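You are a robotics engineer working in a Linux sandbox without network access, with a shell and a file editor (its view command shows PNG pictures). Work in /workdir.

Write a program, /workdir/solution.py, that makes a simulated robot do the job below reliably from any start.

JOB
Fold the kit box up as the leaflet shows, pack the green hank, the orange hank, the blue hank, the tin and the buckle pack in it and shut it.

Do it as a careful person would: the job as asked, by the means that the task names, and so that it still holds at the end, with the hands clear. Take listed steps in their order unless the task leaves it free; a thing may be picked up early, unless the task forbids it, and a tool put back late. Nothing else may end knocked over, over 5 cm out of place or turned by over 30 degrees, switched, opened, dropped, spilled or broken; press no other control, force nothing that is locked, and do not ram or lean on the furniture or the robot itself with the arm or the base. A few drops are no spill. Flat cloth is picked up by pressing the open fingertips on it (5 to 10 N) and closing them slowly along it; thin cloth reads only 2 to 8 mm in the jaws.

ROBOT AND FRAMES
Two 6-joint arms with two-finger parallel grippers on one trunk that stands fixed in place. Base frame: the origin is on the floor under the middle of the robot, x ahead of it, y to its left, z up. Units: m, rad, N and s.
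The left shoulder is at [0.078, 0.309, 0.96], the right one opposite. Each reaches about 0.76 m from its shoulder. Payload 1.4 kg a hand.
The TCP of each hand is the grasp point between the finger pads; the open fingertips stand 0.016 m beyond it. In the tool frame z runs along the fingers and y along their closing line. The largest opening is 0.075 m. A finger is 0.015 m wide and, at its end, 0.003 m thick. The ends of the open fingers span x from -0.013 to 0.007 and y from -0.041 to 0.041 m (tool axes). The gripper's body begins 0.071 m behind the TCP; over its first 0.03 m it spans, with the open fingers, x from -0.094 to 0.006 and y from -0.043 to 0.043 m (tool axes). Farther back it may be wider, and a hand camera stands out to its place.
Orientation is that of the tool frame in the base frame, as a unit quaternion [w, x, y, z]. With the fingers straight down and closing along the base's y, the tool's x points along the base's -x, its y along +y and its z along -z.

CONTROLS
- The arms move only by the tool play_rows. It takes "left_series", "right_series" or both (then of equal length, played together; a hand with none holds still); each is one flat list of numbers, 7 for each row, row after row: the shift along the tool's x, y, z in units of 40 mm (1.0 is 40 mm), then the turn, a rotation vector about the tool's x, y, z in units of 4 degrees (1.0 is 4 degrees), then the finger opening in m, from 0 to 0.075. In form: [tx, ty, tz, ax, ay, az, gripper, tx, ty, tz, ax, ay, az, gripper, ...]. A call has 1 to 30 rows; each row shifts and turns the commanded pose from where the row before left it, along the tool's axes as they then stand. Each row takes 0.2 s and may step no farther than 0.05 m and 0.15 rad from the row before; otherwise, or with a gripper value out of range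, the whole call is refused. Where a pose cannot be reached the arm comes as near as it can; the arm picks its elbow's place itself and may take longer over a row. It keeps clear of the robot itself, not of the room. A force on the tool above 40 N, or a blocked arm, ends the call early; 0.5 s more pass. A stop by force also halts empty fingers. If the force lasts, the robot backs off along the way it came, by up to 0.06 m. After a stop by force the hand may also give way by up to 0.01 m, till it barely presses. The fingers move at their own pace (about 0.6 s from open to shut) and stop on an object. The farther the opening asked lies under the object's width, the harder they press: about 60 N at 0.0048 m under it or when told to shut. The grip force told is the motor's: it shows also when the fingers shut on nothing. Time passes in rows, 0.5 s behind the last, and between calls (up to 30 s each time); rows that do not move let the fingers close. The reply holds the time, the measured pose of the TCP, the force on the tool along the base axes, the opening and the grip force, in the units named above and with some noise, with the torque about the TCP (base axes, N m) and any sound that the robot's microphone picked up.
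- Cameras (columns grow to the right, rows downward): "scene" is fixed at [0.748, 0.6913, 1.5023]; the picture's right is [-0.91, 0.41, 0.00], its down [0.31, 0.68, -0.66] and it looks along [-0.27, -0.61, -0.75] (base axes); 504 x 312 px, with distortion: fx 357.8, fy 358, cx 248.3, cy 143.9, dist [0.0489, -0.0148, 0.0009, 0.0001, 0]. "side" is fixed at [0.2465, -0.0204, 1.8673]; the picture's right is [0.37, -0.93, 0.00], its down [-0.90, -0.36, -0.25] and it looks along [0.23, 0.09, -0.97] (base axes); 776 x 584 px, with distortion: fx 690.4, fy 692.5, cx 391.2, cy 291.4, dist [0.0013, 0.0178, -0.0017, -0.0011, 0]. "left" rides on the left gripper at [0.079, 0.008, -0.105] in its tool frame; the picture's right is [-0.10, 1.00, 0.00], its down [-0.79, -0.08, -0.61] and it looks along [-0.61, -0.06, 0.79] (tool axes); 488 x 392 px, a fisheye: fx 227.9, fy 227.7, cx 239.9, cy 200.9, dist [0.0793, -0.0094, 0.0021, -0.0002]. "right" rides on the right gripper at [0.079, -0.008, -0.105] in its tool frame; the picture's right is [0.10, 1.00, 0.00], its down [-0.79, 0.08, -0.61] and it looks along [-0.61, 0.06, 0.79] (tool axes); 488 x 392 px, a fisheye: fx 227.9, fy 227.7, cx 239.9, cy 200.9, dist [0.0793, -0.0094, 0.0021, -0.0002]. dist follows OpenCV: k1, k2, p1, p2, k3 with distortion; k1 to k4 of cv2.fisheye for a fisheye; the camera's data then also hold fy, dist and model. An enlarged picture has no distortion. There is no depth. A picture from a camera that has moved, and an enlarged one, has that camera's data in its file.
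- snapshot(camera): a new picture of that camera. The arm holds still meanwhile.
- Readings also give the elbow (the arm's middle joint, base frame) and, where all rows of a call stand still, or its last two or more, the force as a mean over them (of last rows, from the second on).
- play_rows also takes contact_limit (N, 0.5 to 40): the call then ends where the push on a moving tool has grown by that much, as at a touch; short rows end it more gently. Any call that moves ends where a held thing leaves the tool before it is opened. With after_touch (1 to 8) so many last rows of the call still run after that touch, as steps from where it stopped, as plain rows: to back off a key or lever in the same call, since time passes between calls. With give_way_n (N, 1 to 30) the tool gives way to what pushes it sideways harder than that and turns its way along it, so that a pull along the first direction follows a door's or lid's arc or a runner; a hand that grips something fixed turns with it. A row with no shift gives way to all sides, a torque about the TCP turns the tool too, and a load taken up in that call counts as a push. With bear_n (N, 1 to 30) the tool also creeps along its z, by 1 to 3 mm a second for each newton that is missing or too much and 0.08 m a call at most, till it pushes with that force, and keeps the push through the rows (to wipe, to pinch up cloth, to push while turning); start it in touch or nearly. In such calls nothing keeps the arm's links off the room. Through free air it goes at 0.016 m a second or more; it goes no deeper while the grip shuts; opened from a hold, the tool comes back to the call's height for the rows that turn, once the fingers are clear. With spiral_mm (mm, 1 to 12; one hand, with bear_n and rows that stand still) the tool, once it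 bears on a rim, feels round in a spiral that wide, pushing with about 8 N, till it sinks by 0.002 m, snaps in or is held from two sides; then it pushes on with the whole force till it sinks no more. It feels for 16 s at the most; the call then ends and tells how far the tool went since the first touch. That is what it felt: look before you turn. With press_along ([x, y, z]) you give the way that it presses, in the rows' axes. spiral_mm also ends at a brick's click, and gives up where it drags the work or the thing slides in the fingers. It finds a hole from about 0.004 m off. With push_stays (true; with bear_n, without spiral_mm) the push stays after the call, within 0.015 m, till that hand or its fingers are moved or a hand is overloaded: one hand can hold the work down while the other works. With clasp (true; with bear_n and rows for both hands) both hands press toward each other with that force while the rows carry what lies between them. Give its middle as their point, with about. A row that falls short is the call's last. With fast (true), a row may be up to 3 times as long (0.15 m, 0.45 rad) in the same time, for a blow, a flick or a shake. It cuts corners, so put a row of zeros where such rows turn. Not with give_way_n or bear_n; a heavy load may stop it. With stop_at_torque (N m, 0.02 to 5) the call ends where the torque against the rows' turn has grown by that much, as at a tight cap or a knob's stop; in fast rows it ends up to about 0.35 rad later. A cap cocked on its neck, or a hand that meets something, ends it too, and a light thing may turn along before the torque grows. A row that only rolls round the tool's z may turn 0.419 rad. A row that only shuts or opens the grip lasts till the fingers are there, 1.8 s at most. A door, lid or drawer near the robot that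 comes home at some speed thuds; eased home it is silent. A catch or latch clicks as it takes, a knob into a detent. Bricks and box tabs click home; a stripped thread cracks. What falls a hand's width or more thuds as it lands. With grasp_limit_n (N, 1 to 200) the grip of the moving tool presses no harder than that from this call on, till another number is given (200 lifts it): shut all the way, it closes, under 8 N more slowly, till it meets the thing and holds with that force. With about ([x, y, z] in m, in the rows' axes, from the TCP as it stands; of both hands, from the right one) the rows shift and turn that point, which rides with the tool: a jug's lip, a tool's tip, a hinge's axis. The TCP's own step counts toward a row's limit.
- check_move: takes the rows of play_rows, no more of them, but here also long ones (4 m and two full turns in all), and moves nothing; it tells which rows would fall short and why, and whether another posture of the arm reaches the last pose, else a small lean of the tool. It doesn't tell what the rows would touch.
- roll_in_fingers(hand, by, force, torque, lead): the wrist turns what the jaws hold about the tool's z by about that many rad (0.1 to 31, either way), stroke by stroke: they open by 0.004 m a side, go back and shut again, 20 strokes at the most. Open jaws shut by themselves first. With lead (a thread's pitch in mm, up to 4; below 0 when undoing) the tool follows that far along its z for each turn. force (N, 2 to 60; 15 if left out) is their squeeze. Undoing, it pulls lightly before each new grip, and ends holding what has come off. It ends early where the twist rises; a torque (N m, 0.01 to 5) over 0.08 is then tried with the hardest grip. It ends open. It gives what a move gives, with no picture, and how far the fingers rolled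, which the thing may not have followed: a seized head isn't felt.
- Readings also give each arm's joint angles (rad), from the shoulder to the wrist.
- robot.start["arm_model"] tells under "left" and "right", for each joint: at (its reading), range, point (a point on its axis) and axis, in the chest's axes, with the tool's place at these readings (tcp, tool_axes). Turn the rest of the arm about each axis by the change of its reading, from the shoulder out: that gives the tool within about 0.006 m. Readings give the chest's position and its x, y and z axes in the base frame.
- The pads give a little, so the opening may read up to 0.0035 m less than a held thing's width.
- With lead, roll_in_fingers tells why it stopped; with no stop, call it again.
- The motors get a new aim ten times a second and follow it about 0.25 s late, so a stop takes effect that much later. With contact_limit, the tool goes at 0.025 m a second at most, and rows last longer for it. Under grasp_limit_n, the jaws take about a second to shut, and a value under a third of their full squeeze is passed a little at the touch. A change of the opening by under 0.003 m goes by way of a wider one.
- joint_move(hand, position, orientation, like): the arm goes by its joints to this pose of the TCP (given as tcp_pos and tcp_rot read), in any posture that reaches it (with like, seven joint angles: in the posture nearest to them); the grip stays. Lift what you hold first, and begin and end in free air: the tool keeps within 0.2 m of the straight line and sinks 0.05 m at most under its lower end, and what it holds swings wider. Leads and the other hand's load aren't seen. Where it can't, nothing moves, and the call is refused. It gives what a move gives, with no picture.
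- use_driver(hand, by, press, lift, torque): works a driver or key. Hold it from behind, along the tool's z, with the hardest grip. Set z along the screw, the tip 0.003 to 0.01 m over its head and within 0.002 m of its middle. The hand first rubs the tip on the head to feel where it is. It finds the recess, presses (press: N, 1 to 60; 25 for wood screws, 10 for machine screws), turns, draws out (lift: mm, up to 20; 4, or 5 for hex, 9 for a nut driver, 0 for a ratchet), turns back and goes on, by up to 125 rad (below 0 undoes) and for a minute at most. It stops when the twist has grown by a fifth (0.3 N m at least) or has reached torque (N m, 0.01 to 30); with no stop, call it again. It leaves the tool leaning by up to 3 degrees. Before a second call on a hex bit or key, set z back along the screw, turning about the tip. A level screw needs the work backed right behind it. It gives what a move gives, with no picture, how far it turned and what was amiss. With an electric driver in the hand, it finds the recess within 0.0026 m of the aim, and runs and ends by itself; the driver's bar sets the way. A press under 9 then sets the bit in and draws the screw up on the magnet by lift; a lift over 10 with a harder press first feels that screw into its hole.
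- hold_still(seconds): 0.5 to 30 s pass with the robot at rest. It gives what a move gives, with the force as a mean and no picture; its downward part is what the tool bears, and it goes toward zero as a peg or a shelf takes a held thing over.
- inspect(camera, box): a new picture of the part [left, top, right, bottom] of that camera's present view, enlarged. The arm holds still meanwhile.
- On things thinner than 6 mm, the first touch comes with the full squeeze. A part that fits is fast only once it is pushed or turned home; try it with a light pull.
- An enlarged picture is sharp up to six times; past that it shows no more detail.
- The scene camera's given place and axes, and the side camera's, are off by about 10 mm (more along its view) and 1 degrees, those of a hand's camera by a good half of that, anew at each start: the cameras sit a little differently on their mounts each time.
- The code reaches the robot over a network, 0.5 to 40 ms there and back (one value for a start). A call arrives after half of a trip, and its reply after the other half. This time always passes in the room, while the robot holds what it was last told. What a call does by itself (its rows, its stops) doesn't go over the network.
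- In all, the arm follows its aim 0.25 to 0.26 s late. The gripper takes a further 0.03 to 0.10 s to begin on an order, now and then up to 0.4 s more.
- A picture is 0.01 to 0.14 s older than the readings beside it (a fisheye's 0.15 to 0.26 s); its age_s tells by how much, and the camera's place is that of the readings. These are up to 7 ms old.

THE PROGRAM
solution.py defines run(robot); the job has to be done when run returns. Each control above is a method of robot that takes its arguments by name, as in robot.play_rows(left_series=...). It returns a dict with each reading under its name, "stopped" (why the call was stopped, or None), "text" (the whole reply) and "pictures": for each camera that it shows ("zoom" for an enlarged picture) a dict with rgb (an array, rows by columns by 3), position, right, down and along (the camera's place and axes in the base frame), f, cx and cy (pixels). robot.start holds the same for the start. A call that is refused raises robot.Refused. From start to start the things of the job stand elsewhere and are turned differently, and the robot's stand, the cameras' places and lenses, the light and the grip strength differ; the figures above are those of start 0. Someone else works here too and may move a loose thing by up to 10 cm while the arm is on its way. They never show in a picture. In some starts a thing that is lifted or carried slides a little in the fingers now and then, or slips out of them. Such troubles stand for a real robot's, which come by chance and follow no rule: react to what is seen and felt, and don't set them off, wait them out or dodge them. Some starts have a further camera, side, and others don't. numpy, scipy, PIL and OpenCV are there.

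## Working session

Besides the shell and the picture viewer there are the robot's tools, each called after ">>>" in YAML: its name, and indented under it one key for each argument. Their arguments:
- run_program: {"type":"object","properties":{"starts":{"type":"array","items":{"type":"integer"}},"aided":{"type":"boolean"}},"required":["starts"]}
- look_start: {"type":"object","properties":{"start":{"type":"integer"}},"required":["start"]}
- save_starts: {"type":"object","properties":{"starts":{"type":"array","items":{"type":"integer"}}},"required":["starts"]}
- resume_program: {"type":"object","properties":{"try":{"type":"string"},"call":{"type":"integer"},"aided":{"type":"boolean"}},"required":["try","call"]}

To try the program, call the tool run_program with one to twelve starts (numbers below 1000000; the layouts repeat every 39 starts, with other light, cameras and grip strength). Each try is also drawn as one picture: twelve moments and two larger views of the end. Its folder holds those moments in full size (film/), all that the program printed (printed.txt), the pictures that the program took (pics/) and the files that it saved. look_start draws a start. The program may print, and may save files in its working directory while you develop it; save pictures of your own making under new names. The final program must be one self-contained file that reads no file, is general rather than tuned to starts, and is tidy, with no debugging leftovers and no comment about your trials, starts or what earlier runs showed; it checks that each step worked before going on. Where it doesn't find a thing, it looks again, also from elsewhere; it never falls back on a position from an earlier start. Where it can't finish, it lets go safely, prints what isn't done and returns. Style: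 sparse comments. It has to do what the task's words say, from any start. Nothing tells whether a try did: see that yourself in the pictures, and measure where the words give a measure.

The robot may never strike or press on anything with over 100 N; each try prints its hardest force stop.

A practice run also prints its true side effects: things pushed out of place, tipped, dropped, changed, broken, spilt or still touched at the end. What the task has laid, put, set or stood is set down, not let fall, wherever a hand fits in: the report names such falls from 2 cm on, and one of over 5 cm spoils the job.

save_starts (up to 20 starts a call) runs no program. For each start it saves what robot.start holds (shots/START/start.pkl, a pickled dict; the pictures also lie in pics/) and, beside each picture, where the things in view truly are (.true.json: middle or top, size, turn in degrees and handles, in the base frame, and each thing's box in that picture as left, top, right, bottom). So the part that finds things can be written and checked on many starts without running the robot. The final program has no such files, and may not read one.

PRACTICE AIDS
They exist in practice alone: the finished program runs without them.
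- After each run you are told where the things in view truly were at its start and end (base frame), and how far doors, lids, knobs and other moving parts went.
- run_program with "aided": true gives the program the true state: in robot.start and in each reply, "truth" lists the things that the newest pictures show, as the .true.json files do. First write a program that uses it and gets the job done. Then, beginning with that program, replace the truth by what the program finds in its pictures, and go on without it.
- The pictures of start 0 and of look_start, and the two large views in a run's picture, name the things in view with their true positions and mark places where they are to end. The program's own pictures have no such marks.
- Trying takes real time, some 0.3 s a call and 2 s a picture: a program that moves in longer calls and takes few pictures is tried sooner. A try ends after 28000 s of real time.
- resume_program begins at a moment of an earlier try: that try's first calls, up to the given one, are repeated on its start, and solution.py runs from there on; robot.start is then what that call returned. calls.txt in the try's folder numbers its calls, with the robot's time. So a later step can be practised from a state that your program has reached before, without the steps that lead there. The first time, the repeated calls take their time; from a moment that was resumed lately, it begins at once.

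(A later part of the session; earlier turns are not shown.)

```bash
cd /workdir; cat src/c_world.py; cat /tmp/p3.py
```

```text
ARM_ERRORS = 22
BOX = 2 * ARM_ERRORS
WORKTOP = np.array([[0.16, -0.72], [0.9, 0.72]])
APEXES = np.array([[0.0057, -0.0395, TIP], [0.0057, 0.0395, TIP]])


def placed(view, position, A):
    return {**view, "position": position, "right": A[:, 0], "down": A[:, 1], "along": A[:, 2]}


def sample(image, pixels):
    pixels = pixels.astype(np.float32)
    return cv2.remap(image, pixels[..., 0], pixels[..., 1], cv2.INTER_LINEAR)


def balanced(view):
    """The picture in units of the table's white."""
    image = view["rgb"].astype(np.float32)
    light = image.sum(2) + 1
    pale = (np.ptp(image, axis=2) < 0.073 * light) & (light > np.percentile(light, 70))
    return image / (np.median(image[pale], 0) if pale.sum() > 50 else np.float32(200))


def card_map(image):
    """1 where a balanced picture shows card, -1 where it shows the table, and 0 elsewhere."""
    r, g, b = np.moveaxis(cv2.GaussianBlur(image, (0, 0), 0.8), 2, 0)
    light = (r + g + b) / 3 + 1e-3
    warm, hue = (r - b) / light, (g - b) / (r - b + 1e-6)
    card = (warm > 0.28) & (warm < 0.95) & (hue > 0.3) & (hue < 0.72) & (light > 0.1)
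    return card.astype(np.float32) - ((abs(warm) < 0.16) & (light > 0.42))


def uncovered(camera, centres, radii):
    """The pixels that none of these spheres hides."""
    mask = np.ones(camera["rgb"].shape[:2], np.uint8)
    circle = np.exp(2j * np.pi * np.arange(12) / 12)
    for centre, radius in zip(centres, radii):
        ray = unit(centre - camera["position"])
        if ray @ camera["along"] > 0.1:
            side = unit(np.cross(ray, camera["down"]))
            ring = centre + radius * (np.outer(circle.real, side) + np.outer(circle.imag, np.cross(ray, side)))
            cv2.fillPoly(mask, [project(camera, ring).clip(-9999, 9999).astype(np.int32)], 0)
    return mask


def shadow(camera, places):
    """The pixels that the card covers, at half size."""
    mask = np.zeros((np.array(camera["rgb"].shape[:2]) + 1) // 2, np.uint8)
    rings = [RINGS[name] @ R.T + t for name, (R, t) in places.items()]
    pixels = (project(camera, np.vstack(rings)) * 8).clip(-99999, 99999).astype(np.int32)
    for ring in np.split(pixels, np.cumsum([len(ring) for ring in rings[:-1]])):
        cv2.fillPoly(mask, [ring], 1, shift=4)
    return mask


def open_edges(camera, places, names, clear=()):
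    """Both ends, in the picture, of each piece of these panels' edges that no card hides."""
    rims = [(np.c_[RIMS[name][:, :2], np.full(len(RIMS[name]), CARD / 2)] @ places[name][0].T + places[name][1],
             RIMS[name][:, 2:] @ places[name][0][:, :2].T, RIMS[name][:, :1:-1] * [-1, 1] @ places[name][0][:, :2].T)
            for name in names]
    X, out, along = map(np.concatenate, zip(*rims))
    eye, solid = camera["position"], {name: place for name, place in places.items() if name not in clear}
    keep = (cast(solid, eye, X + out * 0.001)[1] > 0.96) & (unit(X - eye) @ camera["along"] > 0.3)
    return project(camera, (X - along * 0.003)[keep]), project(camera, (X + along * 0.003)[keep])


def find_fingertips(view):
    """Where the open fingers end in their own camera's picture, or None."""
    expected = project(placed(view, view["mount"], view["axes"]), APEXES)
    light, found = view["rgb"].astype(np.float32).max(2), []
    for x, y in expected.astype(int):
        patch = cv2.resize(light[y - 30:y + 45, x - 30:x + 31], None, fx=4, fy=4, interpolation=cv2.INTER_CUBIC)
        level = (np.percentile(patch[-60:], 20) + np.percentile(patch[:120], 30)) / 2
        labels = cv2.connectedComponents((patch < level).astype(np.uint8))[1]
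        low = labels[-8:][labels[-8:] > 0]
        if not len(low):
            return None
        rows, columns = np.nonzero(labels == np.bincount(low).argmax())
        top = rows.min()
        if top < 8 or np.ptp(columns[rows < top + 16]) > 48:
            return None
        found.append([(columns[rows < top + 8].mean() + 0.5) / 4 + x - 30.5, top / 4 + y - 30.5])
    split = np.diff(found - expected, axis=0)[0]
    return np.array(found) if abs(split[0]) < 18 and abs(split[1]) < 4.5 else None


class World:
    """A Kalman filter over both arms' errors, the box's place and its crease angles.

    An arm's errors are its joints' offsets and sag, its foot's shift and tilt, and its camera's shift and tilt.
    """

    def __init__(self, arms):
        self.arms = arms
        arm = [0.01, 0.012, 0.012, 0.04, 0.04, 0.04, *rad([0.08, 0.1, 0.4, 0.7]), *[0.0015] * 3, 0.008, 0.014, 0.004,
               0.004, 0.004, 0.006, *[0.011] * 3]
        self.P = np.diag(np.square(arm * 2 + [0.01, 0.01, 0.03] + [1e-3] * len(CREASES)))
        self.x, self.fixed, self.table = np.zeros(len(self.P)), set(), WORKTOP

    def errors(self, hand):
        return self.x[HANDS.index(hand) * ARM_ERRORS:][:ARM_ERRORS]

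    def weight_moments(self, hand, q):
        p, R, P, A = self.arms[hand].fk(q, True)
        centres = np.array([(P[1] + P[2]) / 2, (P[2] + P[3]) / 2, P[4], P[5], p + R @ [-0.04, 0, -0.09]])
        weights = np.array([13.7, 9.8, 4.4, 3.9, 6.9])
        levers = np.array([weights[j - 1:] @ (centres[j - 1:] - P[j]) for j in (1, 2, 3, 4)])
        return A[1:5, 1] * levers[:, 0] - A[1:5, 0] * levers[:, 1]

    def tool(self, hand, q, slopes=False):
        """The tool's true pose at these joint readings, and how it moves with the arm's errors."""
        arm, e, moments = self.arms[hand], self.errors(hand), self.weight_moments(hand, q)
        p, R, J = arm.jacobian(q + e[:6] + np.r_[0, e[6:10] * moments, 0])
        E, foot = expm(e[13:16]), arm.points[0]
        p, R = foot + E @ (p - foot) + e[10:13], E @ R
        if not slopes:
            return p, R
        stand = np.eye(6)
        stand[:3, 3:] = -skew(p - foot)
        return p, R, np.hstack([J, J[:, 1:5] * moments, stand])

    def readings(self, hand, p, R, q):
        """The joint readings, near q, at which the tool truly has this pose."""
        limits = self.arms[hand].limits
        for _ in range(30):
            a, B, J = self.tool(hand, q, True)
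            miss = np.r_[p - a, 0.2 * logm(R @ B.T)]
            if norm(miss) < 1e-4:
                break
            J = J[:, :6] * np.repeat([1, 0.2], 3)[:, None]
            step = J.T @ np.linalg.solve(J @ J.T + 1e-4 * np.eye(6), miss)
            q = np.clip(q + step * min(1, 0.5 / abs(step).max()), limits[:, 0] + 0.02, limits[:, 1] - 0.02)
        if norm(miss) > 0.008:
            raise Trouble(f"the {hand} hand cannot reach its aim")
        return q

    def camera(self, view):
        """A hand picture's camera at its true place, and how that place moves with the state."""
        e, k = self.errors(view["hand"]), HANDS.index(view["hand"]) * ARM_ERRORS
        p, R, J = self.tool(view["hand"], view["q"], True)
        position = p + R @ (view["mount"] + e[16:19])
        J[:3] -= skew(position - p) @ J[3:]
        H = np.zeros((6, len(self.x)))
        H[:, k:k + 16], H[:3, k + 16:k + 19], H[3:, k + 19:k + 22] = J, R, R
        return placed(view, position, R @ expm(e[19:22]) @ view["axes"]), H

    def place(self):
        return self.x[BOX:BOX + 3].copy()

    def put(self, place, shift, degrees):
        k = slice(BOX, BOX + 3)
        self.x[k], self.P[k], self.P[:, k] = place, 0, 0
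        self.loosen(shift, degrees)

    def frame(self, box=None):
        box = self.x[BOX:] if box is None else box
        return expm(EZ * box[2]), np.array([box[0], box[1], TABLE])

    def angles(self, box=None):
        return dict(zip(CREASES, deg((self.x[BOX:] if box is None else box)[3:])))

    def places(self, box=None):
        return fold(self.angles(box), *self.frame(box))

    def loosen(self, shift, degrees):
        k = np.arange(BOX, BOX + 3)
        self.P[k, k] += np.square([shift, shift, rad(degrees)])

    def expect(self, crease, degrees, spread):
        i = BOX + 3 + CREASES.index(crease)
        self.P[i], self.P[:, i] = 0, 0
        self.x[i], self.P[i, i] = rad(degrees), rad(spread) ** 2

    def unsettle(self, crease, degrees):
        i = BOX + 3 + CREASES.index(crease)
        self.P[i, i] += rad(degrees) ** 2 * (crease not in self.fixed)

    def fix(self, creases, degrees):
        for crease in creases:
            self.expect(crease, degrees, 0.5)
            self.fixed.add(crease)

    def see_fingertips(self, view):
        found = find_fingertips(view)
        if found is None:
            return

        def expected(e):
            return project(placed(view, view["mount"] + e[:3], expm(e[3:]) @ view["axes"]), APEXES).ravel()

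        k, before = HANDS.index(view["hand"]) * ARM_ERRORS + 16, self.x.copy()
        for _ in range(3):
            e, H = self.x[k:k + 6], np.zeros((4, len(self.x)))
            H[:, k:k + 6] = np.array([(expected(e + d) - expected(e)) / 1e-5 for d in np.eye(6) * 1e-5]).T
            gain = self.P @ H.T @ np.linalg.inv(H @ self.P @ H.T + np.eye(4) * 0.16)
            self.x = before + gain @ (found.ravel() - expected(e) + H @ (self.x - before))
        self.P -= gain @ H @ self.P

    def silhouette(self, camera, box):
        """Points on the card's edges that stand against the table: place, direction, outward normal and panel."""
        places, eye, rows = self.places(box), camera["position"], []
        for i, (name, (R, t)) in enumerate(places.items()):
            at, out, e = RIMS[name][:, :2], RIMS[name][:, 2:], R.T @ (eye - t)
            z = np.where((((e[:2] - at) * out).sum(1) > 0) == (e[2] > CARD / 2), 0, CARD)
            rows.append((np.c_[at, z] @ R.T + t, np.c_[-out[:, 1], out[:, 0], 0 * z] @ R.T,
                         np.c_[out, z / CARD - 0.5] @ R.T, np.full(len(z), i)))
        X, D, out, who = map(np.concatenate, zip(*rows))
        N = unit(np.cross(D, X - eye))
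        N *= np.sign((N * out).sum(1))[:, None]
        pixels, size = project(camera, X), np.array(camera["rgb"].shape[1::-1])
        keep = ((pixels > 4) & (pixels < size - 5)).all(1) & (unit(X - eye) @ camera["along"] > 0.2)
        for beside in (0.003, 0.022):
            keep[keep] = cast(places, eye, (X + N * norm(X - eye, axis=1)[:, None] * beside)[keep])[0] < 0
        return X[keep], D[keep], N[keep], who[keep]

    def motion(self, X, who, box):
        """How points on the panels move with the box's place and creases."""
        places, M = self.places(box), np.zeros((len(X), 3, len(box)))
        M[:, 0, 0] = M[:, 1, 1] = 1
        M[:, :, 2] = np.cross(EZ, X - places["base"][1])
        for i, name in enumerate(PANELS):
            own = who == i
            while name != "base" and own.any():
                panel = PANELS[name]
                R, t = places[panel.parent]
                M[own, :, 3 + CREASES.index(name)] = np.cross(R @ panel.axis, X[own] - R @ panel.pivot - t)
                name = panel.parent
        return M

    def linearised(self, camera, box):
        """The silhouette's pixels, their outward normals, their shifts with the state, and which have table behind."""
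        X, D, N, who = self.silhouette(camera, box)
        pixels = project(camera, X)
        G = np.stack([(project(camera, X + e) - pixels) / 1e-4 for e in np.eye(3) * 1e-4], 2)
        normal = unit(np.einsum("nij,nj->ni", G, D))[:, ::-1] * [1, -1]
        normal *= np.sign(np.einsum("ni,nij,nj->n", normal, G, N))[:, None]
        g = np.einsum("ni,nij->nj", normal, G)
        J = np.c_[-g, -np.cross(X - camera["position"], g), np.einsum("nj,njk->nk", g, self.motion(X, who, box))]
        eye = camera["position"]
        behind = eye[:2] + (X - eye)[:, :2] * (eye[2] - TABLE) / np.maximum(eye[2] - X[:, 2:], 1e-6)
        return pixels, normal, J, ((behind > self.table[0] + 0.005) & (behind < self.table[1])).all(1)

    def varied(self, camera, d):
        A = expm(d[3:6]) @ np.c_[camera["right"], camera["down"], camera["along"]]
        return placed(camera, camera["position"] + d[:3], A), self.x[BOX:] + d[6:]

    def search(self, first, S, labels):
        """The change of the camera's and the box's state that lays the card's shape best over the labels."""
        spread = np.sqrt(S.diagonal())
        firmer = np.r_[np.ones(9), np.minimum(1, rad(8) / spread[9:])]
        prior = np.linalg.inv(S * np.outer(firmer, firmer))

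        def score(d):
            camera, box = self.varied(first, d)
            return cv2.sumElems(labels * shadow(camera, self.places(box)))[0] - 25 * np.sqrt(1 + d @ prior @ d)

        d = np.zeros(len(S))
        J = self.linearised(*self.varied(first, d))[2][:, :9]
        if len(J) < 10:
            return d
        root = np.linalg.cholesky(S[:9, :9])
        _, sizes, V = np.linalg.svd(J @ root / np.sqrt(len(J)), full_matrices=False)
        ways = [(size, np.r_[root @ v / size, d[9:]]) for size, v in zip(sizes, V)]
        creases = [(spread[i], np.eye(len(d))[i]) for i in range(9, len(d)) if spread[i] > rad(2)]
        best = score(d)
        for step in (16, 8, 4, 2):
            for _ in range(6):
                before = best
                moves = [[way * step * k for k in (-2, -1, 1, 2)] for size, way in ways if size > step / 8]
                moves += [[way * rad(step / 2) * k for k in range(-6, 7) if 0 < rad(step / 2) * abs(k) < 5 * size]
                          for size, way in creases]
                for line in moves:
                    best, d = max([(best, d)] + [(score(d + move), d + move) for move in line], key=lambda e: e[0])
                if best < before + 5:
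                    break
        return d

    def overlap(self, view):
        """The share of the believed card that a picture shows as table, and of the card shown that is believed."""
        camera = self.camera(view)[0]
        labels = (card_map(balanced(view)) * uncovered(camera, *view["arm"]))[::2, ::2]
        within = labels[shadow(camera, self.places()) > 0]
        return (within < 0).sum() / max(500, (within != 0).sum()), (within > 0).sum() / max(500, (labels > 0).sum())

    def gauge(self, view, crease, angles):
        """The crease's angle at which its panel's edges, also those before other card, show best; and by how much."""
        image, camera = balanced(view), self.camera(view)[0]
        light = cv2.GaussianBlur(np.log(image.mean(2) + 0.06), (0, 0), 0.7)
        clear = uncovered(camera, *view["arm"]) & past_fingers(camera, image)
        labels, moving = (card_map(image) * clear)[::2, ::2], riders(crease)
        free = clear.astype(np.float32)
        for a, b in zip(*open_edges(camera, self.places(), set(PANELS) - set(moving), moving)):
            cv2.line(free, *np.round([a, b]).astype(int).tolist(), 0.3, 3)
        free *= clear

        def score(angle):
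            places = fold({**self.angles(), crease: angle}, *self.frame())
            a, b = open_edges(camera, places, moving)
            area = cv2.sumElems(labels * shadow(camera, places))[0] / 5
            if not len(a):
                return area
            across = unit(b - a)[:, ::-1] * [1, -1]
            lines = np.linspace(a, b, 5, axis=1)[:, :, None] + np.arange(-3, 4)[:, None] * across[:, None, None]
            profile = sample(light, lines.reshape(len(a), -1, 2)).reshape(len(a), 5, -1).mean(1)
            step = abs(profile[:, 2:] - profile[:, :-2]).max(1)
            weight = norm(b - a, axis=1) * sample(free, (a + b)[None] / 2)[0]
            return area + weight @ (np.minimum(step / 0.14, 1) - 0.5)

        scores = np.convolve(np.pad([score(angle) for angle in angles], 1, "edge"), [0.25, 0.5, 0.25], "valid")
        best = angles[scores.argmax()]
        return best, scores.max() - scores[abs(angles - best) > 15].max()

    def fit(self, view):
        """Fits the card to a hand picture, searching wider if need be; gives the share of its outline that matched."""
        best = self.fitted(view, 0)
        bent = np.array([abs(angle) > 3 and name not in self.fixed for name, angle in self.angles().items()])
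        for enough, shift, spin, bend in ((0.8, 0.008, 3, 5), (0.6, 0.02, 7, 12)):
            if best[0] < enough:
                wide = self.fitted(view, np.r_[np.zeros(6), shift, shift, rad(spin), rad(bend) * bent])
                best = wide if wide[0] > best[0] + 10 * shift else best
        if best[0] > 0.5:
            self.x, self.P = best[1:]
        return best[0]

    def fitted(self, view, doubt):
        image = balanced(view)
        brown, light = image[..., 0] - image[..., 2], image.mean(2)
        first, H = self.camera(view)
        clear = uncovered(first, *view["arm"]) & past_fingers(first, image)
        H = np.vstack([H, np.eye(len(self.x))[BOX:]])
        noise = np.diag(np.square([0.0006] * 3 + [0.0025] * 3 + [1e-5] * (len(H) - 6)))
        S = H @ self.P @ H.T + noise + np.eye(len(H)) * doubt ** 2
        d = self.search(first, S, (card_map(image) * clear)[::2, ::2])
        jump = np.r_[np.zeros(BOX), d[6:]] ** 2
        P = self.P + np.diag(np.where(jump > 4 * self.P.diagonal(), jump, 0))
        S = H @ P @ H.T + noise
        prior = np.linalg.inv(S)
        for reach in (8, 6, 4, 3, 2, 2):
            pixels, normal, J, backed = self.linearised(*self.varied(first, d))
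            if len(J) < 25:
                return 0, self.x, self.P
            offset, found = find_edges(brown, light, pixels, normal, reach)
            seen = sample(clear * np.float32(1), pixels[None])[0] > 0.9
            step = np.zeros(len(d))
            for _ in range(4):
                miss = offset - J @ step
                weight = found * seen / (1 + (miss / (0.3 * reach)) ** 2) / (0.5 * reach) ** 2
                information = J.T @ (J * weight[:, None]) + prior
                step = np.linalg.solve(information, J.T @ (weight * offset) - prior @ d)
            d = d + step
        matched = found & seen & (abs(miss) < 1)
        share = matched.sum() / max(50, (matched | seen & backed & (sample(light, pixels[None])[0] > 0.3)).sum())
        gain = P @ H.T @ prior
        P -= gain @ (S - np.linalg.inv(information)) @ gain.T
        return share, self.x + gain @ d, (P + P.T) / 2


def find_edges(brown, light, pixels, normal, reach):
    """How far along each normal the card gives way to the table, and whether it does."""
    steps = np.arange(-reach - 4, reach + 4.01, 0.5)
    lines = pixels[:, None] + steps[None, :, None] * normal[:, None]
    B, L = cv2.GaussianBlur(sample(brown, lines), (9, 1), 1.6), sample(light, lines)
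    before, after = B[:, 1:-15], B[:, 15:-1]
    drop = (B[:, 6:-10] - B[:, 10:-6]) * ((L[:, 15:-1] > 0.3) & (before > 0.08) & (after < 0.6 * before)) + 1e-6
    best = (drop * (1 - 0.3 * (steps[8:-8] / reach) ** 2)).argmax(1)
    k, i = best.clip(1, drop.shape[1] - 2), np.arange(len(best))
    a, b, c = drop[i, k - 1], drop[i, k], drop[i, k + 1]
    return steps[k + 8] + 0.5 * np.clip(0.5 * (a - c) / (a - 2 * b + c - 1e-9), -1, 1), (b > 0.03) & (best == k)
exec(open('/workdir/dev/fake.py').read())
for n in range(39):
    LOG=open('/dev/null','w'); g=fake(n); g.survey()
    now=g.world.place(); outline=np.vstack([RINGS[name] @ R.T + t for name, (R, t) in fold({}).items()])
    P=np.linspace(now,g.home,8); C=np.array([outline @ expm(EZ * yaw).T + (x, y, TABLE) for x, y, yaw in P])
    out=[]
    for k,b in g.loose.items():
        gp=gaps([b],C,0)
        if gp.min()<.03: out.append('%s %.0f/%.0f/%.0f x=%.2f'%(k[:4],gp[0]*1e3,gp.min()*1e3,gp[-1]*1e3,b[1][0]))
    print(n,'edge %.3f'%g.table[0,0],'now',(now*[1e3,1e3,57.3]).round(),'home',(g.home*[1e3,1e3,57.3]).round(),out)
```

```bash
cd /workdir; python3 dev/cl.py 104_start199/ 2>/dev/null | grep -n "lid \|lower\|short\| in \|down \|tucked\|pressed\|decide\|done\|opened\|pushed" | tail -70 | cut -c1-260
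```

```text
28:78 slid R tip -115 -128 34 miss -2 -2 -4 F -2 0 7 w 2.4 g 37 {I=51 T=11} @414,0.013,0,0
63:WHY ['', 'stopped in row 8 (right hand): the force on the tool passed its limit at 40 N ']
155:decide [(2.66)]
168:WHY ['', 'stopped in row 11 (right hand): the arm was blocked (hand on something outside); the commanded pose is now the measured one']
170:WHY ['', 'stopped in row 11 (right hand): the arm was blocked (hand on something outside); the commanded pose is now the measured one']
179:469 slid R tip -105 -12 31 miss -3 1 2 F 3 5 -1 w 2.3 g 36 {} @412,0.007,0,0
191:check 0 left hand would fall short: row 2, 3, 9, 10 (row 2: the arm would meet the other arm; short by 0.042 m and 0.0 rad; another posture of the arm reaches the last pose)
192:TROUBLE raise the right wing the robot is in its own way
193:check 0 left hand would fall short: row 2 (row 2: the arm would meet the other arm; short by 0.011 m and 0.0 rad; another posture of the arm reaches the last pose)
194:TROUBLE raise the right wing the robot is in its own way
225:630 down R tip -64 4 3 miss 0 -0 1 F -4 -2 5 w 27.5 g 18 {} @417,0.0,0,0
231:656 down R tip -28 4 8 miss 2 -0 -4 F -2 -1 7 w 27.6 g 18 {} @415,0.002,1,0
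237:682 down L tip 10 3 8 miss 2 1 -4 F 2 1 9 w 27.8 g 17 {} @415,0.002,1,0
244:707 down R tip 58 -28 8 miss -2 -2 -4 F -1 1 6 w 39.8 g 18 {} @415,0.002,1,0
250:730 down L tip 58 30 13 miss -3 2 -9 F -5 4 9 w 37.0 g 17 {} @42,-0.001,3,0
263:lid right 0.16 0 0.18 0
265:749 pushed L tip 3 34 101 miss -3 10 -7 F 2 -1 5 w 0.0 g 45 R tip -1 -78 53 miss 1 -2 4 F -0 -5 19 w 0.1 g 45 {lid=47 B=91} @42,-0.001,3,0
266:751 opened [0.036 0.098 0.106 0.064] L tip 1 71 81 miss -1 8 -3 F 6 -2 2 w 74.9 g 0 R tip -1 -78 53 miss 1 -2 4 F -2 -3 19 w 0.1 g 45 {} @42,-0.001,3,0
267:756 lower 154 [0.027 0.08 0.084 0.041] L tip -2 56 61 miss 2 -0 3 F -2 2 3 w 66.2 g 0 R tip -2 -142 103 miss 2 2 2 F -0 1 -2 w 0.1 g 45 {lid=65} @42,-0.001,3,0
269:759 in 156 140.9 L tip -3 49 62 miss 3 7 2 F -5 6 2 w 66.7 g 1 R tip -4 -64 82 miss 4 -5 5 F -4 -5 1 w 0.1 g 45 {flap=116} @419,-0.007,3,0
270:762 down 167 138.8 L tip -3 43 57 miss 3 9 -0 F -5 7 3 w 66.1 g 0 R tip -3 -64 54 miss 3 -4 3 F 0 -5 2 w 0.1 g 45 {flap=123 lid=76} @42,-0.01,3,0
271:764 tucked 171 L tip -2 45 56 miss 2 6 -3 F -5 3 10 w 66.2 g 1 R tip -3 -80 53 miss 3 5 10 F 2 1 1 w 0.1 g 46 {flap=105 F=89 lid=80} @42,-0.01,3,0
272:767 pressed 171.8 L tip -2 46 57 miss 2 5 -9 F -5 3 15 w 66.2 g 1 R tip -1 -142 103 miss 1 2 2 F -1 0 -2 w 0.1 g 45 {flap=97} @42,-0.011,3,0
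273:769 lower 165 [0.031 0.068 0.089 0.03 ] L tip -6 60 49 miss 6 -5 15 F 2 -1 -3 w 66.3 g 0 R tip -0 -142 103 miss 0 2 2 F 0 0 -2 w 0.1 g 45 {B=87 lid=83 Lbe=90 Rbe=89 flap=93} @42,-0.01,3,0
275:772 in 162 149.7 L tip -7 51 54 miss 7 4 9 F -2 7 -1 w 66.6 g 4 R tip 0 -70 78 miss -0 -1 -6 F 0 -10 5 w 0.1 g 45 {} @42,-0.006,3,0
276:774 down 169 150.1 L tip -7 49 53 miss 7 3 4 F -5 10 3 w 66.5 g 1 R tip 0 -69 76 miss -0 1 -19 F -1 -11 10 w 0.1 g 45 {} @421,-0.005,3,0
277:776 tucked 171 L tip -6 53 56 miss 6 -1 -3 F -4 3 10 w 66.1 g 1 R tip 1 -76 70 miss -1 1 -7 F -1 0 1 w 0.1 g 45 {} @421,-0.005,3,0
278:779 pressed 172.2 L tip -6 53 57 miss 6 -2 -8 F -4 3 14 w 66.3 g 1 R tip 2 -140 101 miss -2 -0 4 F -0 -0 -1 w 0.1 g 45 {} @421,-0.005,3,0
279:781 lower 163 [0.029 0.07 0.087 0.033] L tip -6 58 51 miss 6 -3 13 F 3 -1 -2 w 66.0 g 0 R tip 3 -140 101 miss -3 -0 4 F -0 -0 -2 w 0.1 g 45 {lid=85} @421,-0.004,3,0
281:784 in 157 83.0 L tip -8 22 69 miss 8 33 -6 F -0 2 -1 w 66.1 g 0 R tip -4 -34 82 miss 4 -37 -10 F -5 -1 2 w 0.1 g 46 {lid=81} @423,-0.039,4,0
282:786 down 165 72.1 L tip -3 10 65 miss 3 42 -8 F -5 4 -1 w 66.0 g 0 R tip 0 -32 73 miss -0 -36 -16 F 0 -0 2 w 0.1 g 45 {} @425,-0.048,4,0
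283:788 tucked 175 L tip 1 37 51 miss -1 14 2 F -4 -0 6 w 66.7 g 2 R tip -0 -65 74 miss 0 -10 -11 F 3 3 2 w 0.1 g 46 {lid=83} @425,-0.048,4,0
284:791 pressed 175.5 L tip 0 38 53 miss -0 13 -4 F -4 1 13 w 66.7 g 2 R tip 1 -138 104 miss -1 -2 1 F -1 0 -1 w 0.1 g 45 {} @425,-0.048,4,0
285:decide [(2.68), (2.55), (2.67)]
287:798 done L tip -83 382 217 miss -1 -0 -3 F 4 -1 2 w 66.2 g 0 R tip -4 -90 105 miss -1 -2 0 F 0 -1 -2 w 0.1 g 46 {} @425,-0.048,4,0
288:lid right 0.03 0 0.14 0
291:812 pushed L tip -1 61 60 miss 1 -34 -4 F 5 3 8 w 0.0 g 45 R tip 1 -80 52 miss -1 -0 5 F -1 -5 19 w 0.1 g 46 {flap=98 B=91 lid=79 Rbe=98} @425,-0.048,4,0
292:815 opened [0.039 0.091 0.109 0.057] L tip -3 74 74 miss 3 6 4 F 5 -3 -0 w 74.9 g 0 R tip 1 -79 52 miss -1 -1 5 F -2 -4 20 w 0.1 g 46 {flap=94 B=87 lid=82} @425,-0.048,4,0
293:819 lower 163 [0.029 0.071 0.087 0.033] L tip -4 58 52 miss 4 -3 12 F -2 3 1 w 66.1 g 0 R tip -0 -142 102 miss 0 2 3 F -0 1 -2 w 0.1 g 45 {Rbe=89} @425,-0.048,4,0
295:822 in 163 146.8 L tip -5 53 53 miss 5 2 10 F -5 7 -1 w 66.4 g 2 R tip -1 -64 75 miss 1 -6 -2 F 1 -5 2 w 0.1 g 45 {flap=109 lid=79} @425,-0.052,4,0
296:824 down 169 144.1 L tip -4 47 54 miss 4 5 3 F -5 8 3 w 65.8 g 0 R tip 0 -65 55 miss 0 -3 2 F 0 -5 2 w 0.1 g 45 {flap=118 lid=82} @426,-0.055,4,0
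297:826 tucked 171 L tip -3 50 56 miss 3 1 -3 F -5 5 9 w 65.8 g 0 R tip -0 -79 56 miss 0 4 7 F -1 1 -2 w 0.1 g 45 {flap=95} @426,-0.055,4,0
298:829 pressed 171.3 L tip -3 51 58 miss 3 0 -9 F -4 4 15 w 65.8 g 0 R tip 0 -141 99 miss -0 1 6 F -1 1 -3 w 0.1 g 45 {B=89} @427,-0.055,4,0
299:831 lower 165 [0.031 0.068 0.089 0.03 ] L tip -6 60 49 miss 6 -4 15 F 4 -2 -1 w 65.7 g 0 R tip 0 -141 100 miss -0 1 5 F -1 1 -2 w 0.1 g 45 {B=87 flap=93} @426,-0.054,4,0
301:834 in 163 141.3 L tip -7 52 54 miss 7 3 10 F -6 9 -2 w 66.4 g 3 R tip -2 -60 73 miss 2 -10 -0 F 1 -6 3 w 0.1 g 45 {flap=122 lid=79} @426,-0.053,4,0
302:836 down 168 136.9 L tip -6 41 56 miss 6 11 1 F -5 10 2 w 66.3 g 0 R tip -1 -65 52 miss 1 -3 5 F -0 -6 1 w 0.1 g 46 {lid=81} @428,-0.062,4,0
303:838 tucked 175 L tip -4 45 51 miss 4 6 2 F -3 2 7 w 66.3 g 1 R tip -1 -80 51 miss 1 5 12 F 6 -1 0 w 0.1 g 45 {flap=107 lid=88} @428,-0.061,4,0
304:841 pressed 182.4 L tip -3 48 45 miss 3 3 3 F -5 3 11 w 66.4 g 1 R tip -1 -141 101 miss 1 1 4 F 1 1 -1 w 0.1 g 45 {lid=95 flap=85} @428,-0.061,4,0
305:decide [(2.42), (1.41), (2.29)]
307:849 done L tip -87 384 219 miss -0 3 -4 F 3 -1 2 w 66.3 g 0 R tip -2 -137 102 miss 0 1 3 F 0 1 -1 w 0.1 g 45 {} @428,-0.061,4,0
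```

```bash
cd /workdir; for s in 232 200 166 167 168 170; do echo == $s; python3 dev/cl.py 104_start$s/ 2>/dev/null | grep "^lid \|lower\| short \|[0-9] in \|[0-9] down [0-9]\|tucked\|pressed\|decide" | tail -12 | cut -c1-150; done
```

```text
== 232
check 6 left hand would fall short: row 7, 8 (row 7: the arm would meet the robot's body; short by 0.024 m and 0.0 rad; another posture of the arm rea
check 6 left hand would fall short: row 7, 8 (row 7: the arm would meet the robot's body; short by 0.033 m and 0.0 rad; another posture of the arm rea
check 6 left hand would fall short: row 7, 8 (row 7: the arm would meet the robot's body; short by 0.058 m and 0.0 rad; another posture of the arm rea
check 6 left hand would fall short: row 7, 8 (row 7: the arm would meet the robot's body; short by 0.028 m and 0.0 rad; another posture of the arm rea
check 6 left hand would fall short: row 7, 8 (row 7: the arm would meet the robot's body; short by 0.039 m and 0.0 rad; another posture of the arm rea
lid right 0.15 0 0.24 0
789 lower 154 [0.026 0.081 0.083 0.042] L tip -2 54 62 miss 2 1 2 F -4 5 3 w 66.0 g 0 R tip -0 -144 103 miss 0 4 2 F 1 1 -2 w 0.0 g 40 {lid=64} @387,-
792 in 155 143.8 L tip -2 51 62 miss 2 4 1 F -1 7 2 w 66.4 g 1 R tip -3 -64 86 miss 3 -4 1 F -1 -3 2 w 0.0 g 40 {flap=109} @387,-0.062,5,0
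795 down 167 138.6 L tip -1 44 57 miss 1 8 -0 F 0 4 2 w 66.3 g 1 R tip -2 -63 55 miss 2 -5 2 F 1 -3 2 w 0.0 g 40 {flap=123 lid=75} @388,-0.066,4,0
797 tucked 175 L tip -1 48 51 miss 1 3 2 F -2 1 6 w 66.3 g 1 R tip -2 -80 55 miss 2 5 8 F -1 0 0 w 0.0 g 40 {flap=96 F=89 B=87 lid=87 Lbe=90} @388,-0.
800 pressed 183.4 L tip -2 53 45 miss 2 -2 4 F -3 4 12 w 66.3 g 1 R tip -0 -144 102 miss 0 4 3 F 0 0 -2 w 0.0 g 40 {lid=95 Rbe=90 flap=85} @388,-0.067
decide [(2.6), (0.75), (2.3)]
== 200
decide [(2.73)]
lid right 0.19 0 0.15 0
733 lower 154 [0.029 0.08 0.086 0.04 ] L tip -3 57 60 miss 3 -2 4 F -1 3 3 w 66.2 g 0 R tip 5 -139 104 miss -5 -1 1 F 0 0 -1 w 0.0 g 39 {lid=65} @4,-0
737 in 156 146.0 L tip -3 53 60 miss 3 3 4 F -6 7 2 w 66.5 g 1 R tip -0 -65 87 miss -0 -3 1 F -2 -5 2 w 0.0 g 40 {flap=107 lid=67} @4,-0.054,-6,0
740 down 169 146.2 L tip -4 49 53 miss 4 3 4 F -3 6 4 w 66.5 g 1 R tip 0 -65 54 miss -0 -3 3 F 0 -4 2 w 0.0 g 40 {flap=115 lid=80} @4,-0.054,-6,0
742 tucked 176 L tip -4 54 50 miss 4 -2 3 F -4 3 8 w 66.5 g 1 R tip 1 -75 55 miss -1 -0 8 F 4 2 -4 w 0.0 g 39 {flap=93 B=87 lid=89 Lbe=89} @4,-0.056,-
745 pressed 183.6 L tip -4 55 45 miss 4 -4 4 F -3 2 11 w 66.5 g 1 R tip 4 -140 103 miss -4 0 2 F -1 -1 -2 w 0.0 g 40 {lid=95 Rbe=90} @4,-0.056,-6,0
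decide [(2.5), (2.26), (2.53)]
== 166
check 0 left hand would fall short: row 3 (row 3: the arm can't take that pose from this posture; short by 0.015 m and 0.75 rad; another posture of th
decide [(2.83)]
decide [(2.59)]
check 6 right hand would fall short: row 7 (row 7: the arm would meet the robot's body; short by 0.106 m and 0.017 rad; another posture of the arm rea
check 6 right hand would fall short: row 7 (row 7: the arm would meet the robot's body; short by 0.122 m and 0.017 rad; another posture of the arm rea
lid right 0.14 0 0.2 0
709 lower 157 [0.028 0.077 0.085 0.038] L tip -5 57 57 miss 5 -1 7 F -1 3 3 w 66.2 g 0 R tip -0 -140 105 miss 0 -0 -0 F -1 0 -1 w 0.0 g 40 {lid=65 I=9
712 in 158 140.7 L tip -6 50 60 miss 6 6 4 F -4 7 2 w 66.1 g 1 R tip -3 -63 80 miss 3 -7 0 F -1 -3 1 w 0.0 g 39 {flap=113} @424,-0.058,-3,0
715 down 168 134.6 L tip -5 41 56 miss 5 11 1 F -5 6 2 w 65.8 g 0 R tip -3 -62 55 miss 3 -6 2 F -0 -4 1 w 0.0 g 40 {flap=125 lid=74} @424,-0.064,-3,0
717 tucked 179 L tip -5 49 48 miss 5 2 5 F -3 3 6 w 66.3 g 1 R tip -4 -80 56 miss 4 5 7 F 2 1 -3 w 0.0 g 40 {flap=93 B=87 lid=89 Lbe=89} @424,-0.063,-
719 pressed 185.7 L tip -6 52 42 miss 6 -2 6 F -4 2 10 w 66.4 g 2 R tip -1 -141 105 miss 1 1 -0 F -1 1 -2 w 0.0 g 40 {lid=95 Rbe=90 T=86 flap=85} @424
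decide [(2.69), (2.69), (2.71)]
== 167
check 0 left hand would fall short: row 2 (row 2: the arm would meet the other arm; short by 0.004 m and 0.0 rad; another posture of the arm reaches t
decide [(2.67)]
lid right 0.15 0 0.2 0
769 lower 157 [0.03 0.077 0.087 0.038] L tip -5 58 58 miss 5 -3 6 F -3 3 3 w 66.2 g 0 R tip 3 -141 104 miss -3 1 1 F -0 2 -2 w 0.0 g 40 {lid=66} @424,
773 in 158 144.7 L tip -6 52 59 miss 6 3 5 F -1 6 2 w 66.1 g 2 R tip -2 -64 81 miss 2 -5 0 F -2 -4 2 w 0.0 g 40 {flap=110 lid=68} @424,-0.049,0,0
775 down 170 144.1 L tip -6 46 53 miss 6 6 4 F -4 8 4 w 66.0 g 0 R tip -3 -66 53 miss 3 -2 4 F -0 -4 1 w 0.0 g 40 {flap=118 lid=79} @424,-0.052,-1,0
777 tucked 176 L tip -6 52 50 miss 6 -1 2 F -3 2 7 w 66.1 g 1 R tip -2 -76 54 miss 2 1 9 F 5 1 -4 w 0.0 g 40 {flap=99 F=89 B=87 lid=88 Lbe=89} @424,-0
780 pressed 184.8 L tip -6 54 44 miss 6 -4 5 F -3 2 13 w 66.1 g 1 R tip -0 -141 102 miss 0 1 3 F -1 1 -2 w 0.0 g 40 {lid=95 Rbe=90 flap=85} @424,-0.05
decide [(2.58), (1.22), (2.58)]
== 168
decide [(2.53)]
lid right 0.16 0 0.2 0
682 lower 155 [0.028 0.08 0.084 0.04 ] L tip -3 56 60 miss 3 -0 4 F -3 4 2 w 65.8 g 0 R tip -0 -140 102 miss 0 -0 3 F 0 1 -2 w 0.0 g 38 {lid=66} @408,
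686 in 156 144.0 L tip -3 52 61 miss 3 3 3 F 0 6 3 w 66.0 g 1 R tip -1 -64 85 miss 1 -5 0 F 0 -5 2 w 0.0 g 38 {flap=108} @409,-0.07,7,0
688 down 168 142.9 L tip -3 48 55 miss 3 5 2 F -3 10 3 w 65.9 g 1 R tip -1 -64 54 miss 1 -4 3 F 1 -4 2 w 0.0 g 38 {flap=118 lid=79} @409,-0.071,7,0
690 tucked 177 L tip -3 52 49 miss 3 -1 3 F -5 6 7 w 65.9 g 1 R tip -1 -76 55 miss 1 1 8 F 0 1 -5 w 0.0 g 38 {flap=92 F=89 B=87 lid=89 Lbe=89} @409,-0
693 pressed 183.4 L tip -3 53 45 miss 3 -2 4 F -4 4 12 w 65.8 g 1 R tip -0 -140 102 miss 0 -0 3 F -0 1 -2 w 0.0 g 38 {lid=95 Rbe=90 I=94} @409,-0.072,
decide [(2.08), (0.49), (1.88)]
== 170
decide [(2.75)]
check 0 left hand would fall short: row 10 (row 10: the arm would meet the other arm; short by 0.024 m and 0.105 rad; another posture of the arm reach
lid right 0.15 0 0.19 0
728 lower 155 [0.031 0.078 0.088 0.039] L tip -3 59 59 miss 3 -4 5 F -3 3 3 w 66.1 g 0 R tip 0 -142 103 miss -0 2 2 F 0 0 -3 w 0.0 g 44 {lid=65} @413,
732 in 157 146.2 L tip -3 53 60 miss 3 3 4 F 3 5 2 w 66.4 g 1 R tip 1 -65 86 miss -1 -4 0 F -0 -4 2 w 0.0 g 44 {flap=105 lid=67} @413,-0.037,0,0
734 down 169 146.5 L tip -3 49 54 miss 3 3 3 F -3 7 4 w 66.4 g 1 R tip 0 -65 53 miss -0 -3 4 F 1 -4 2 w 0.0 g 44 {flap=113 lid=79} @413,-0.037,0,0
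736 tucked 182 L tip -3 54 44 miss 3 -3 9 F -3 1 6 w 66.4 g 0 R tip 1 -77 61 miss -1 2 2 F 4 2 -2 w 0.0 g 44 {B=88 flap=85 lid=95 Lbe=90 Rbe=90} @413,
739 pressed 184.0 L tip -3 55 44 miss 3 -4 4 F -2 2 12 w 66.4 g 1 R tip 2 -141 105 miss -2 1 -0 F 1 0 -2 w 0.0 g 44 {} @413,-0.038,0,0
decide [(2.45), (0.82), (2.18)]
```

```bash
cd /workdir; grep -n "THINGS =" -A3 src/*.py; ls runs/104_start199/ runs/104_start199/my | tail -30; sed -n 250,264p <(python3 dev/cl.py 104_start199/ 2>/dev/null) | cut -c1-250; grep -n "in tray" runs/104_start*/log.txt | cut -c1-150
```

```text
src/c_x_scene.py:4:THINGS = {"green hank": mm([93, 28, 20]), "orange hank": mm([93, 28, 20]), "blue hank": mm([93, 28, 20]),
src/c_x_scene.py-5-          "tin": mm([41, 41, 18]), "buckle pack": mm([52, 36, 18])}
src/c_x_scene.py-6-LEAFLET, LEAFLET_LEAN = mm([410, 290]), 25
src/c_x_scene.py-7-Place = namedtuple("Place", "score xy yaw")
112.png
113.pkl
113.png
114.png
115.pkl
115.png
116.png
117.pkl
117.png
118.pkl
118.png
119.pkl
119.png
120.pkl
120.png
121.pkl
121.png
122.pkl
122.png
123.pkl
123.png
124.pkl
124.png
125.pkl
125.png
126.pkl
126.png
127.pkl
127.png
128.png
730 down L tip 58 30 13 miss -3 2 -9 F -5 4 9 w 37.0 g 17 {} @42,-0.001,3,0
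733 KEEP buckle pack L tip 55 35 113 miss -0 -3 1 F -1 -1 -2 w 46.8 g 0 R tip -103 -311 214 miss -1 1 0 F 2 -0 2 w 51.8 g 0 {} @42,-0.001,3,0
spot green hank 1.03 [ 0.358 -0.007] 87
in tray green hank [-70.  3. 13.] [17.374 47.402]
spot orange hank 0.99 [ 0.398 -0.011] 93
in tray orange hank [-30. -1. 13.] [15.448 46.915]
spot blue hank 1.02 [ 0.434 -0.007] 87
in tray blue hank [ 6. 2. 13.] [17.374 47.402]
spot buckle pack 0.88 [0.49 0.023] 3
in tray buckle pack [63. 31. 12.] [26.55 18.805]
spot tin 1.05 [ 0.478 -0.033] 0
in tray tin [ 49. -25. 12.] [20.5 20.5]
734 KEEP packed L tip -5 1 147 miss -1 1 -2 F 4 -4 2 w 74.9 g 0 R tip -100 -310 214 miss -1 1 0 F 3 -0 1 w 51.8 g 0 {} @42,-0.001,3,0
lid right 0.16 0 0.18 0
743 hold L tip -2 341 110 miss 3 -6 1 F -4 -1 -1 w 0.0 g 45 R tip -1 -78 53 miss 1 -2 4 F 2 -4 19 w 0.1 g 46 {T=86} @42,-0.001,3,0
runs/104_start166/log.txt:319:in tray green hank [-68.  -4.  13.] [15.05  46.805]
runs/104_start166/log.txt:321:in tray orange hank [-32.   7.  13.] [15.05  46.805]
runs/104_start166/log.txt:323:in tray blue hank [ 6.  4. 13.] [20.106 47.957]
runs/104_start166/log.txt:325:in tray buckle pack [51. 37. 12.] [25.712 30.546]
runs/104_start166/log.txt:327:in tray tin [ 55. -23.  12.] [20.5 20.5]
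runs/104_start167/log.txt:322:in tray green hank [-68.   4.  13.] [16.194 47.113]
runs/104_start167/log.txt:324:in tray orange hank [-30.   6.  13.] [16.194 47.113]
runs/104_start167/log.txt:326:in tray blue hank [12. -2. 13.] [16.194 47.113]
runs/104_start167/log.txt:328:in tray buckle pack [56. 36. 12.] [26.826 19.215]
runs/104_start167/log.txt:330:in tray tin [ 52. -32.  12.] [20.5 20.5]
runs/104_start168/log.txt:285:in tray green hank [-66.   4.  13.] [15.044 46.804]
runs/104_start168/log.txt:287:in tray orange hank [-33.  -4.  13.] [17.771 47.492]
runs/104_start168/log.txt:289:in tray blue hank [ 2.  4. 13.] [15.044 46.804]
runs/104_start168/log.txt:291:in tray buckle pack [55. 17. 12.] [27.274 19.895]
runs/104_start168/log.txt:293:in tray tin [ 49. -26.  12.] [20.5 20.5]
runs/104_start170/log.txt:318:in tray green hank [-64.  -0.  13.] [14.05  46.515]
runs/104_start170/log.txt:320:in tray orange hank [-30.  -2.  13.] [18.832 47.718]
runs/104_start170/log.txt:322:in tray blue hank [ 8.  8. 13.] [16.365 47.156]
runs/104_start170/log.txt:324:in tray buckle pack [58. 20. 12.] [26.019 18.028]
runs/104_start170/log.txt:326:in tray tin [ 52. -22.  12.] [20.5 20.5]
runs/104_start199/log.txt:312:in tray green hank [-70.   3.  13.] [17.374 47.402]
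runs/104_start199/log.txt:314:in tray orange hank [-30.  -1.  13.] [15.448 46.915]
runs/104_start199/log.txt:316:in tray blue hank [ 6.  2. 13.] [17.374 47.402]
runs/104_start199/log.txt:318:in tray buckle pack [63. 31. 12.] [26.55  18.805]
runs/104_start199/log.txt:320:in tray tin [ 49. -25.  12.] [20.5 20.5]
runs/104_start200/log.txt:307:in tray green hank [-66.   3.  13.] [17.181 47.356]
runs/104_start200/log.txt:309:in tray orange hank [10. -1. 13.] [14.78  46.729]
runs/104_start200/log.txt:311:in tray blue hank [-33.  12.  13.] [18.028 47.55 ]
runs/104_start200/log.txt:313:in tray buckle pack [56. 26. 12.] [18.913 26.623]
runs/104_start200/log.txt:315:in tray tin [ 54. -30.  12.] [20.5 20.5]
runs/104_start232/log.txt:326:in tray green hank [-62.  -1.  13.] [14.946 46.776]
runs/104_start232/log.txt:328:in tray orange hank [-30.   5.  13.] [14.946 46.776]
runs/104_start232/log.txt:330:in tray blue hank [ 1.  8. 13.] [14.946 46.776]
runs/104_start232/log.txt:332:in tray buckle pack [55. 33. 12.] [18.822 26.562]
runs/104_start232/log.txt:334:in tray tin [ 52. -24.  12.] [20.5 20.5]
```

```bash
cd /workdir; grep -n "look\|lower\|pressed" runs/104_start199/log.txt | tail -22 | cut -c1-80; python3 - <<'E'
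import cv2,numpy as np
ims=[cv2.resize(cv2.imread(f'/workdir/runs/104_start199/my/{n}.png'),(488,392)) for n in (118,119,120,121)]
cv2.imwrite('/tmp/a.png',np.vstack([np.hstack(ims[:2]),np.hstack(ims[2:])]))
E
```

```text
310:  look 115 left 0.88 {'front wall': 90, 'wall top': 89, 'inner wall': 90, 'b
324:  look 117 left 0.80 {'front wall': 90, 'wall top': 89, 'inner wall': 90, 'b
325:  look 118 right 0.72 {'front wall': 90, 'wall top': 89, 'inner wall': 90, '
329:756 lower 154 [0.027 0.08  0.084 0.041] L tip -2 56 61 | miss 2 -0 3 | F -2 
330:  look 119 right 0.94 {'front wall': 90, 'wall top': 89, 'inner wall': 90, '
334:767 pressed 171.8 L tip -2 46 57 | miss 2 5 -9 | F -5 3 15 | w 66.2 g 1 R ti
335:769 lower 165 [0.031 0.068 0.089 0.03 ] L tip -6 60 49 | miss 6 -5 15 | F 2 
336:  look 120 right 0.89 {'front wall': 90, 'wall top': 89, 'inner wall': 90, '
340:779 pressed 172.2 L tip -6 53 57 | miss 6 -2 -8 | F -4 3 14 | w 66.3 g 1 R t
341:781 lower 163 [0.029 0.07  0.087 0.033] L tip -6 58 51 | miss 6 -3 13 | F 3 
342:  look 121 right 0.97 {'front wall': 90, 'wall top': 89, 'inner wall': 90, '
346:791 pressed 175.5 L tip 0 38 53 | miss -0 13 -4 | F -4 1 13 | w 66.7 g 2 R t
348:  look 122 right 0.98 {'front wall': 90, 'wall top': 89, 'inner wall': 90, '
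351:  look 123 left 0.93 {'front wall': 90, 'wall top': 89, 'inner wall': 90, 'b
352:  look 124 right 0.95 {'front wall': 90, 'wall top': 89, 'inner wall': 90, '
356:819 lower 163 [0.029 0.071 0.087 0.033] L tip -4 58 52 | miss 4 -3 12 | F -2
357:  look 125 right 0.94 {'front wall': 90, 'wall top': 89, 'inner wall': 90, '
361:829 pressed 171.3 L tip -3 51 58 | miss 3 0 -9 | F -4 4 15 | w 65.8 g 0 R ti
362:831 lower 165 [0.031 0.068 0.089 0.03 ] L tip -6 60 49 | miss 6 -4 15 | F 4 
363:  look 126 right 0.96 {'front wall': 90, 'wall top': 89, 'inner wall': 90, '
367:841 pressed 182.4 L tip -3 48 45 | miss 3 3 3 | F -5 3 11 | w 66.4 g 1 R tip
369:  look 127 right 0.90 {'front wall': 90, 'wall top': 89, 'inner wall': 90, '
```

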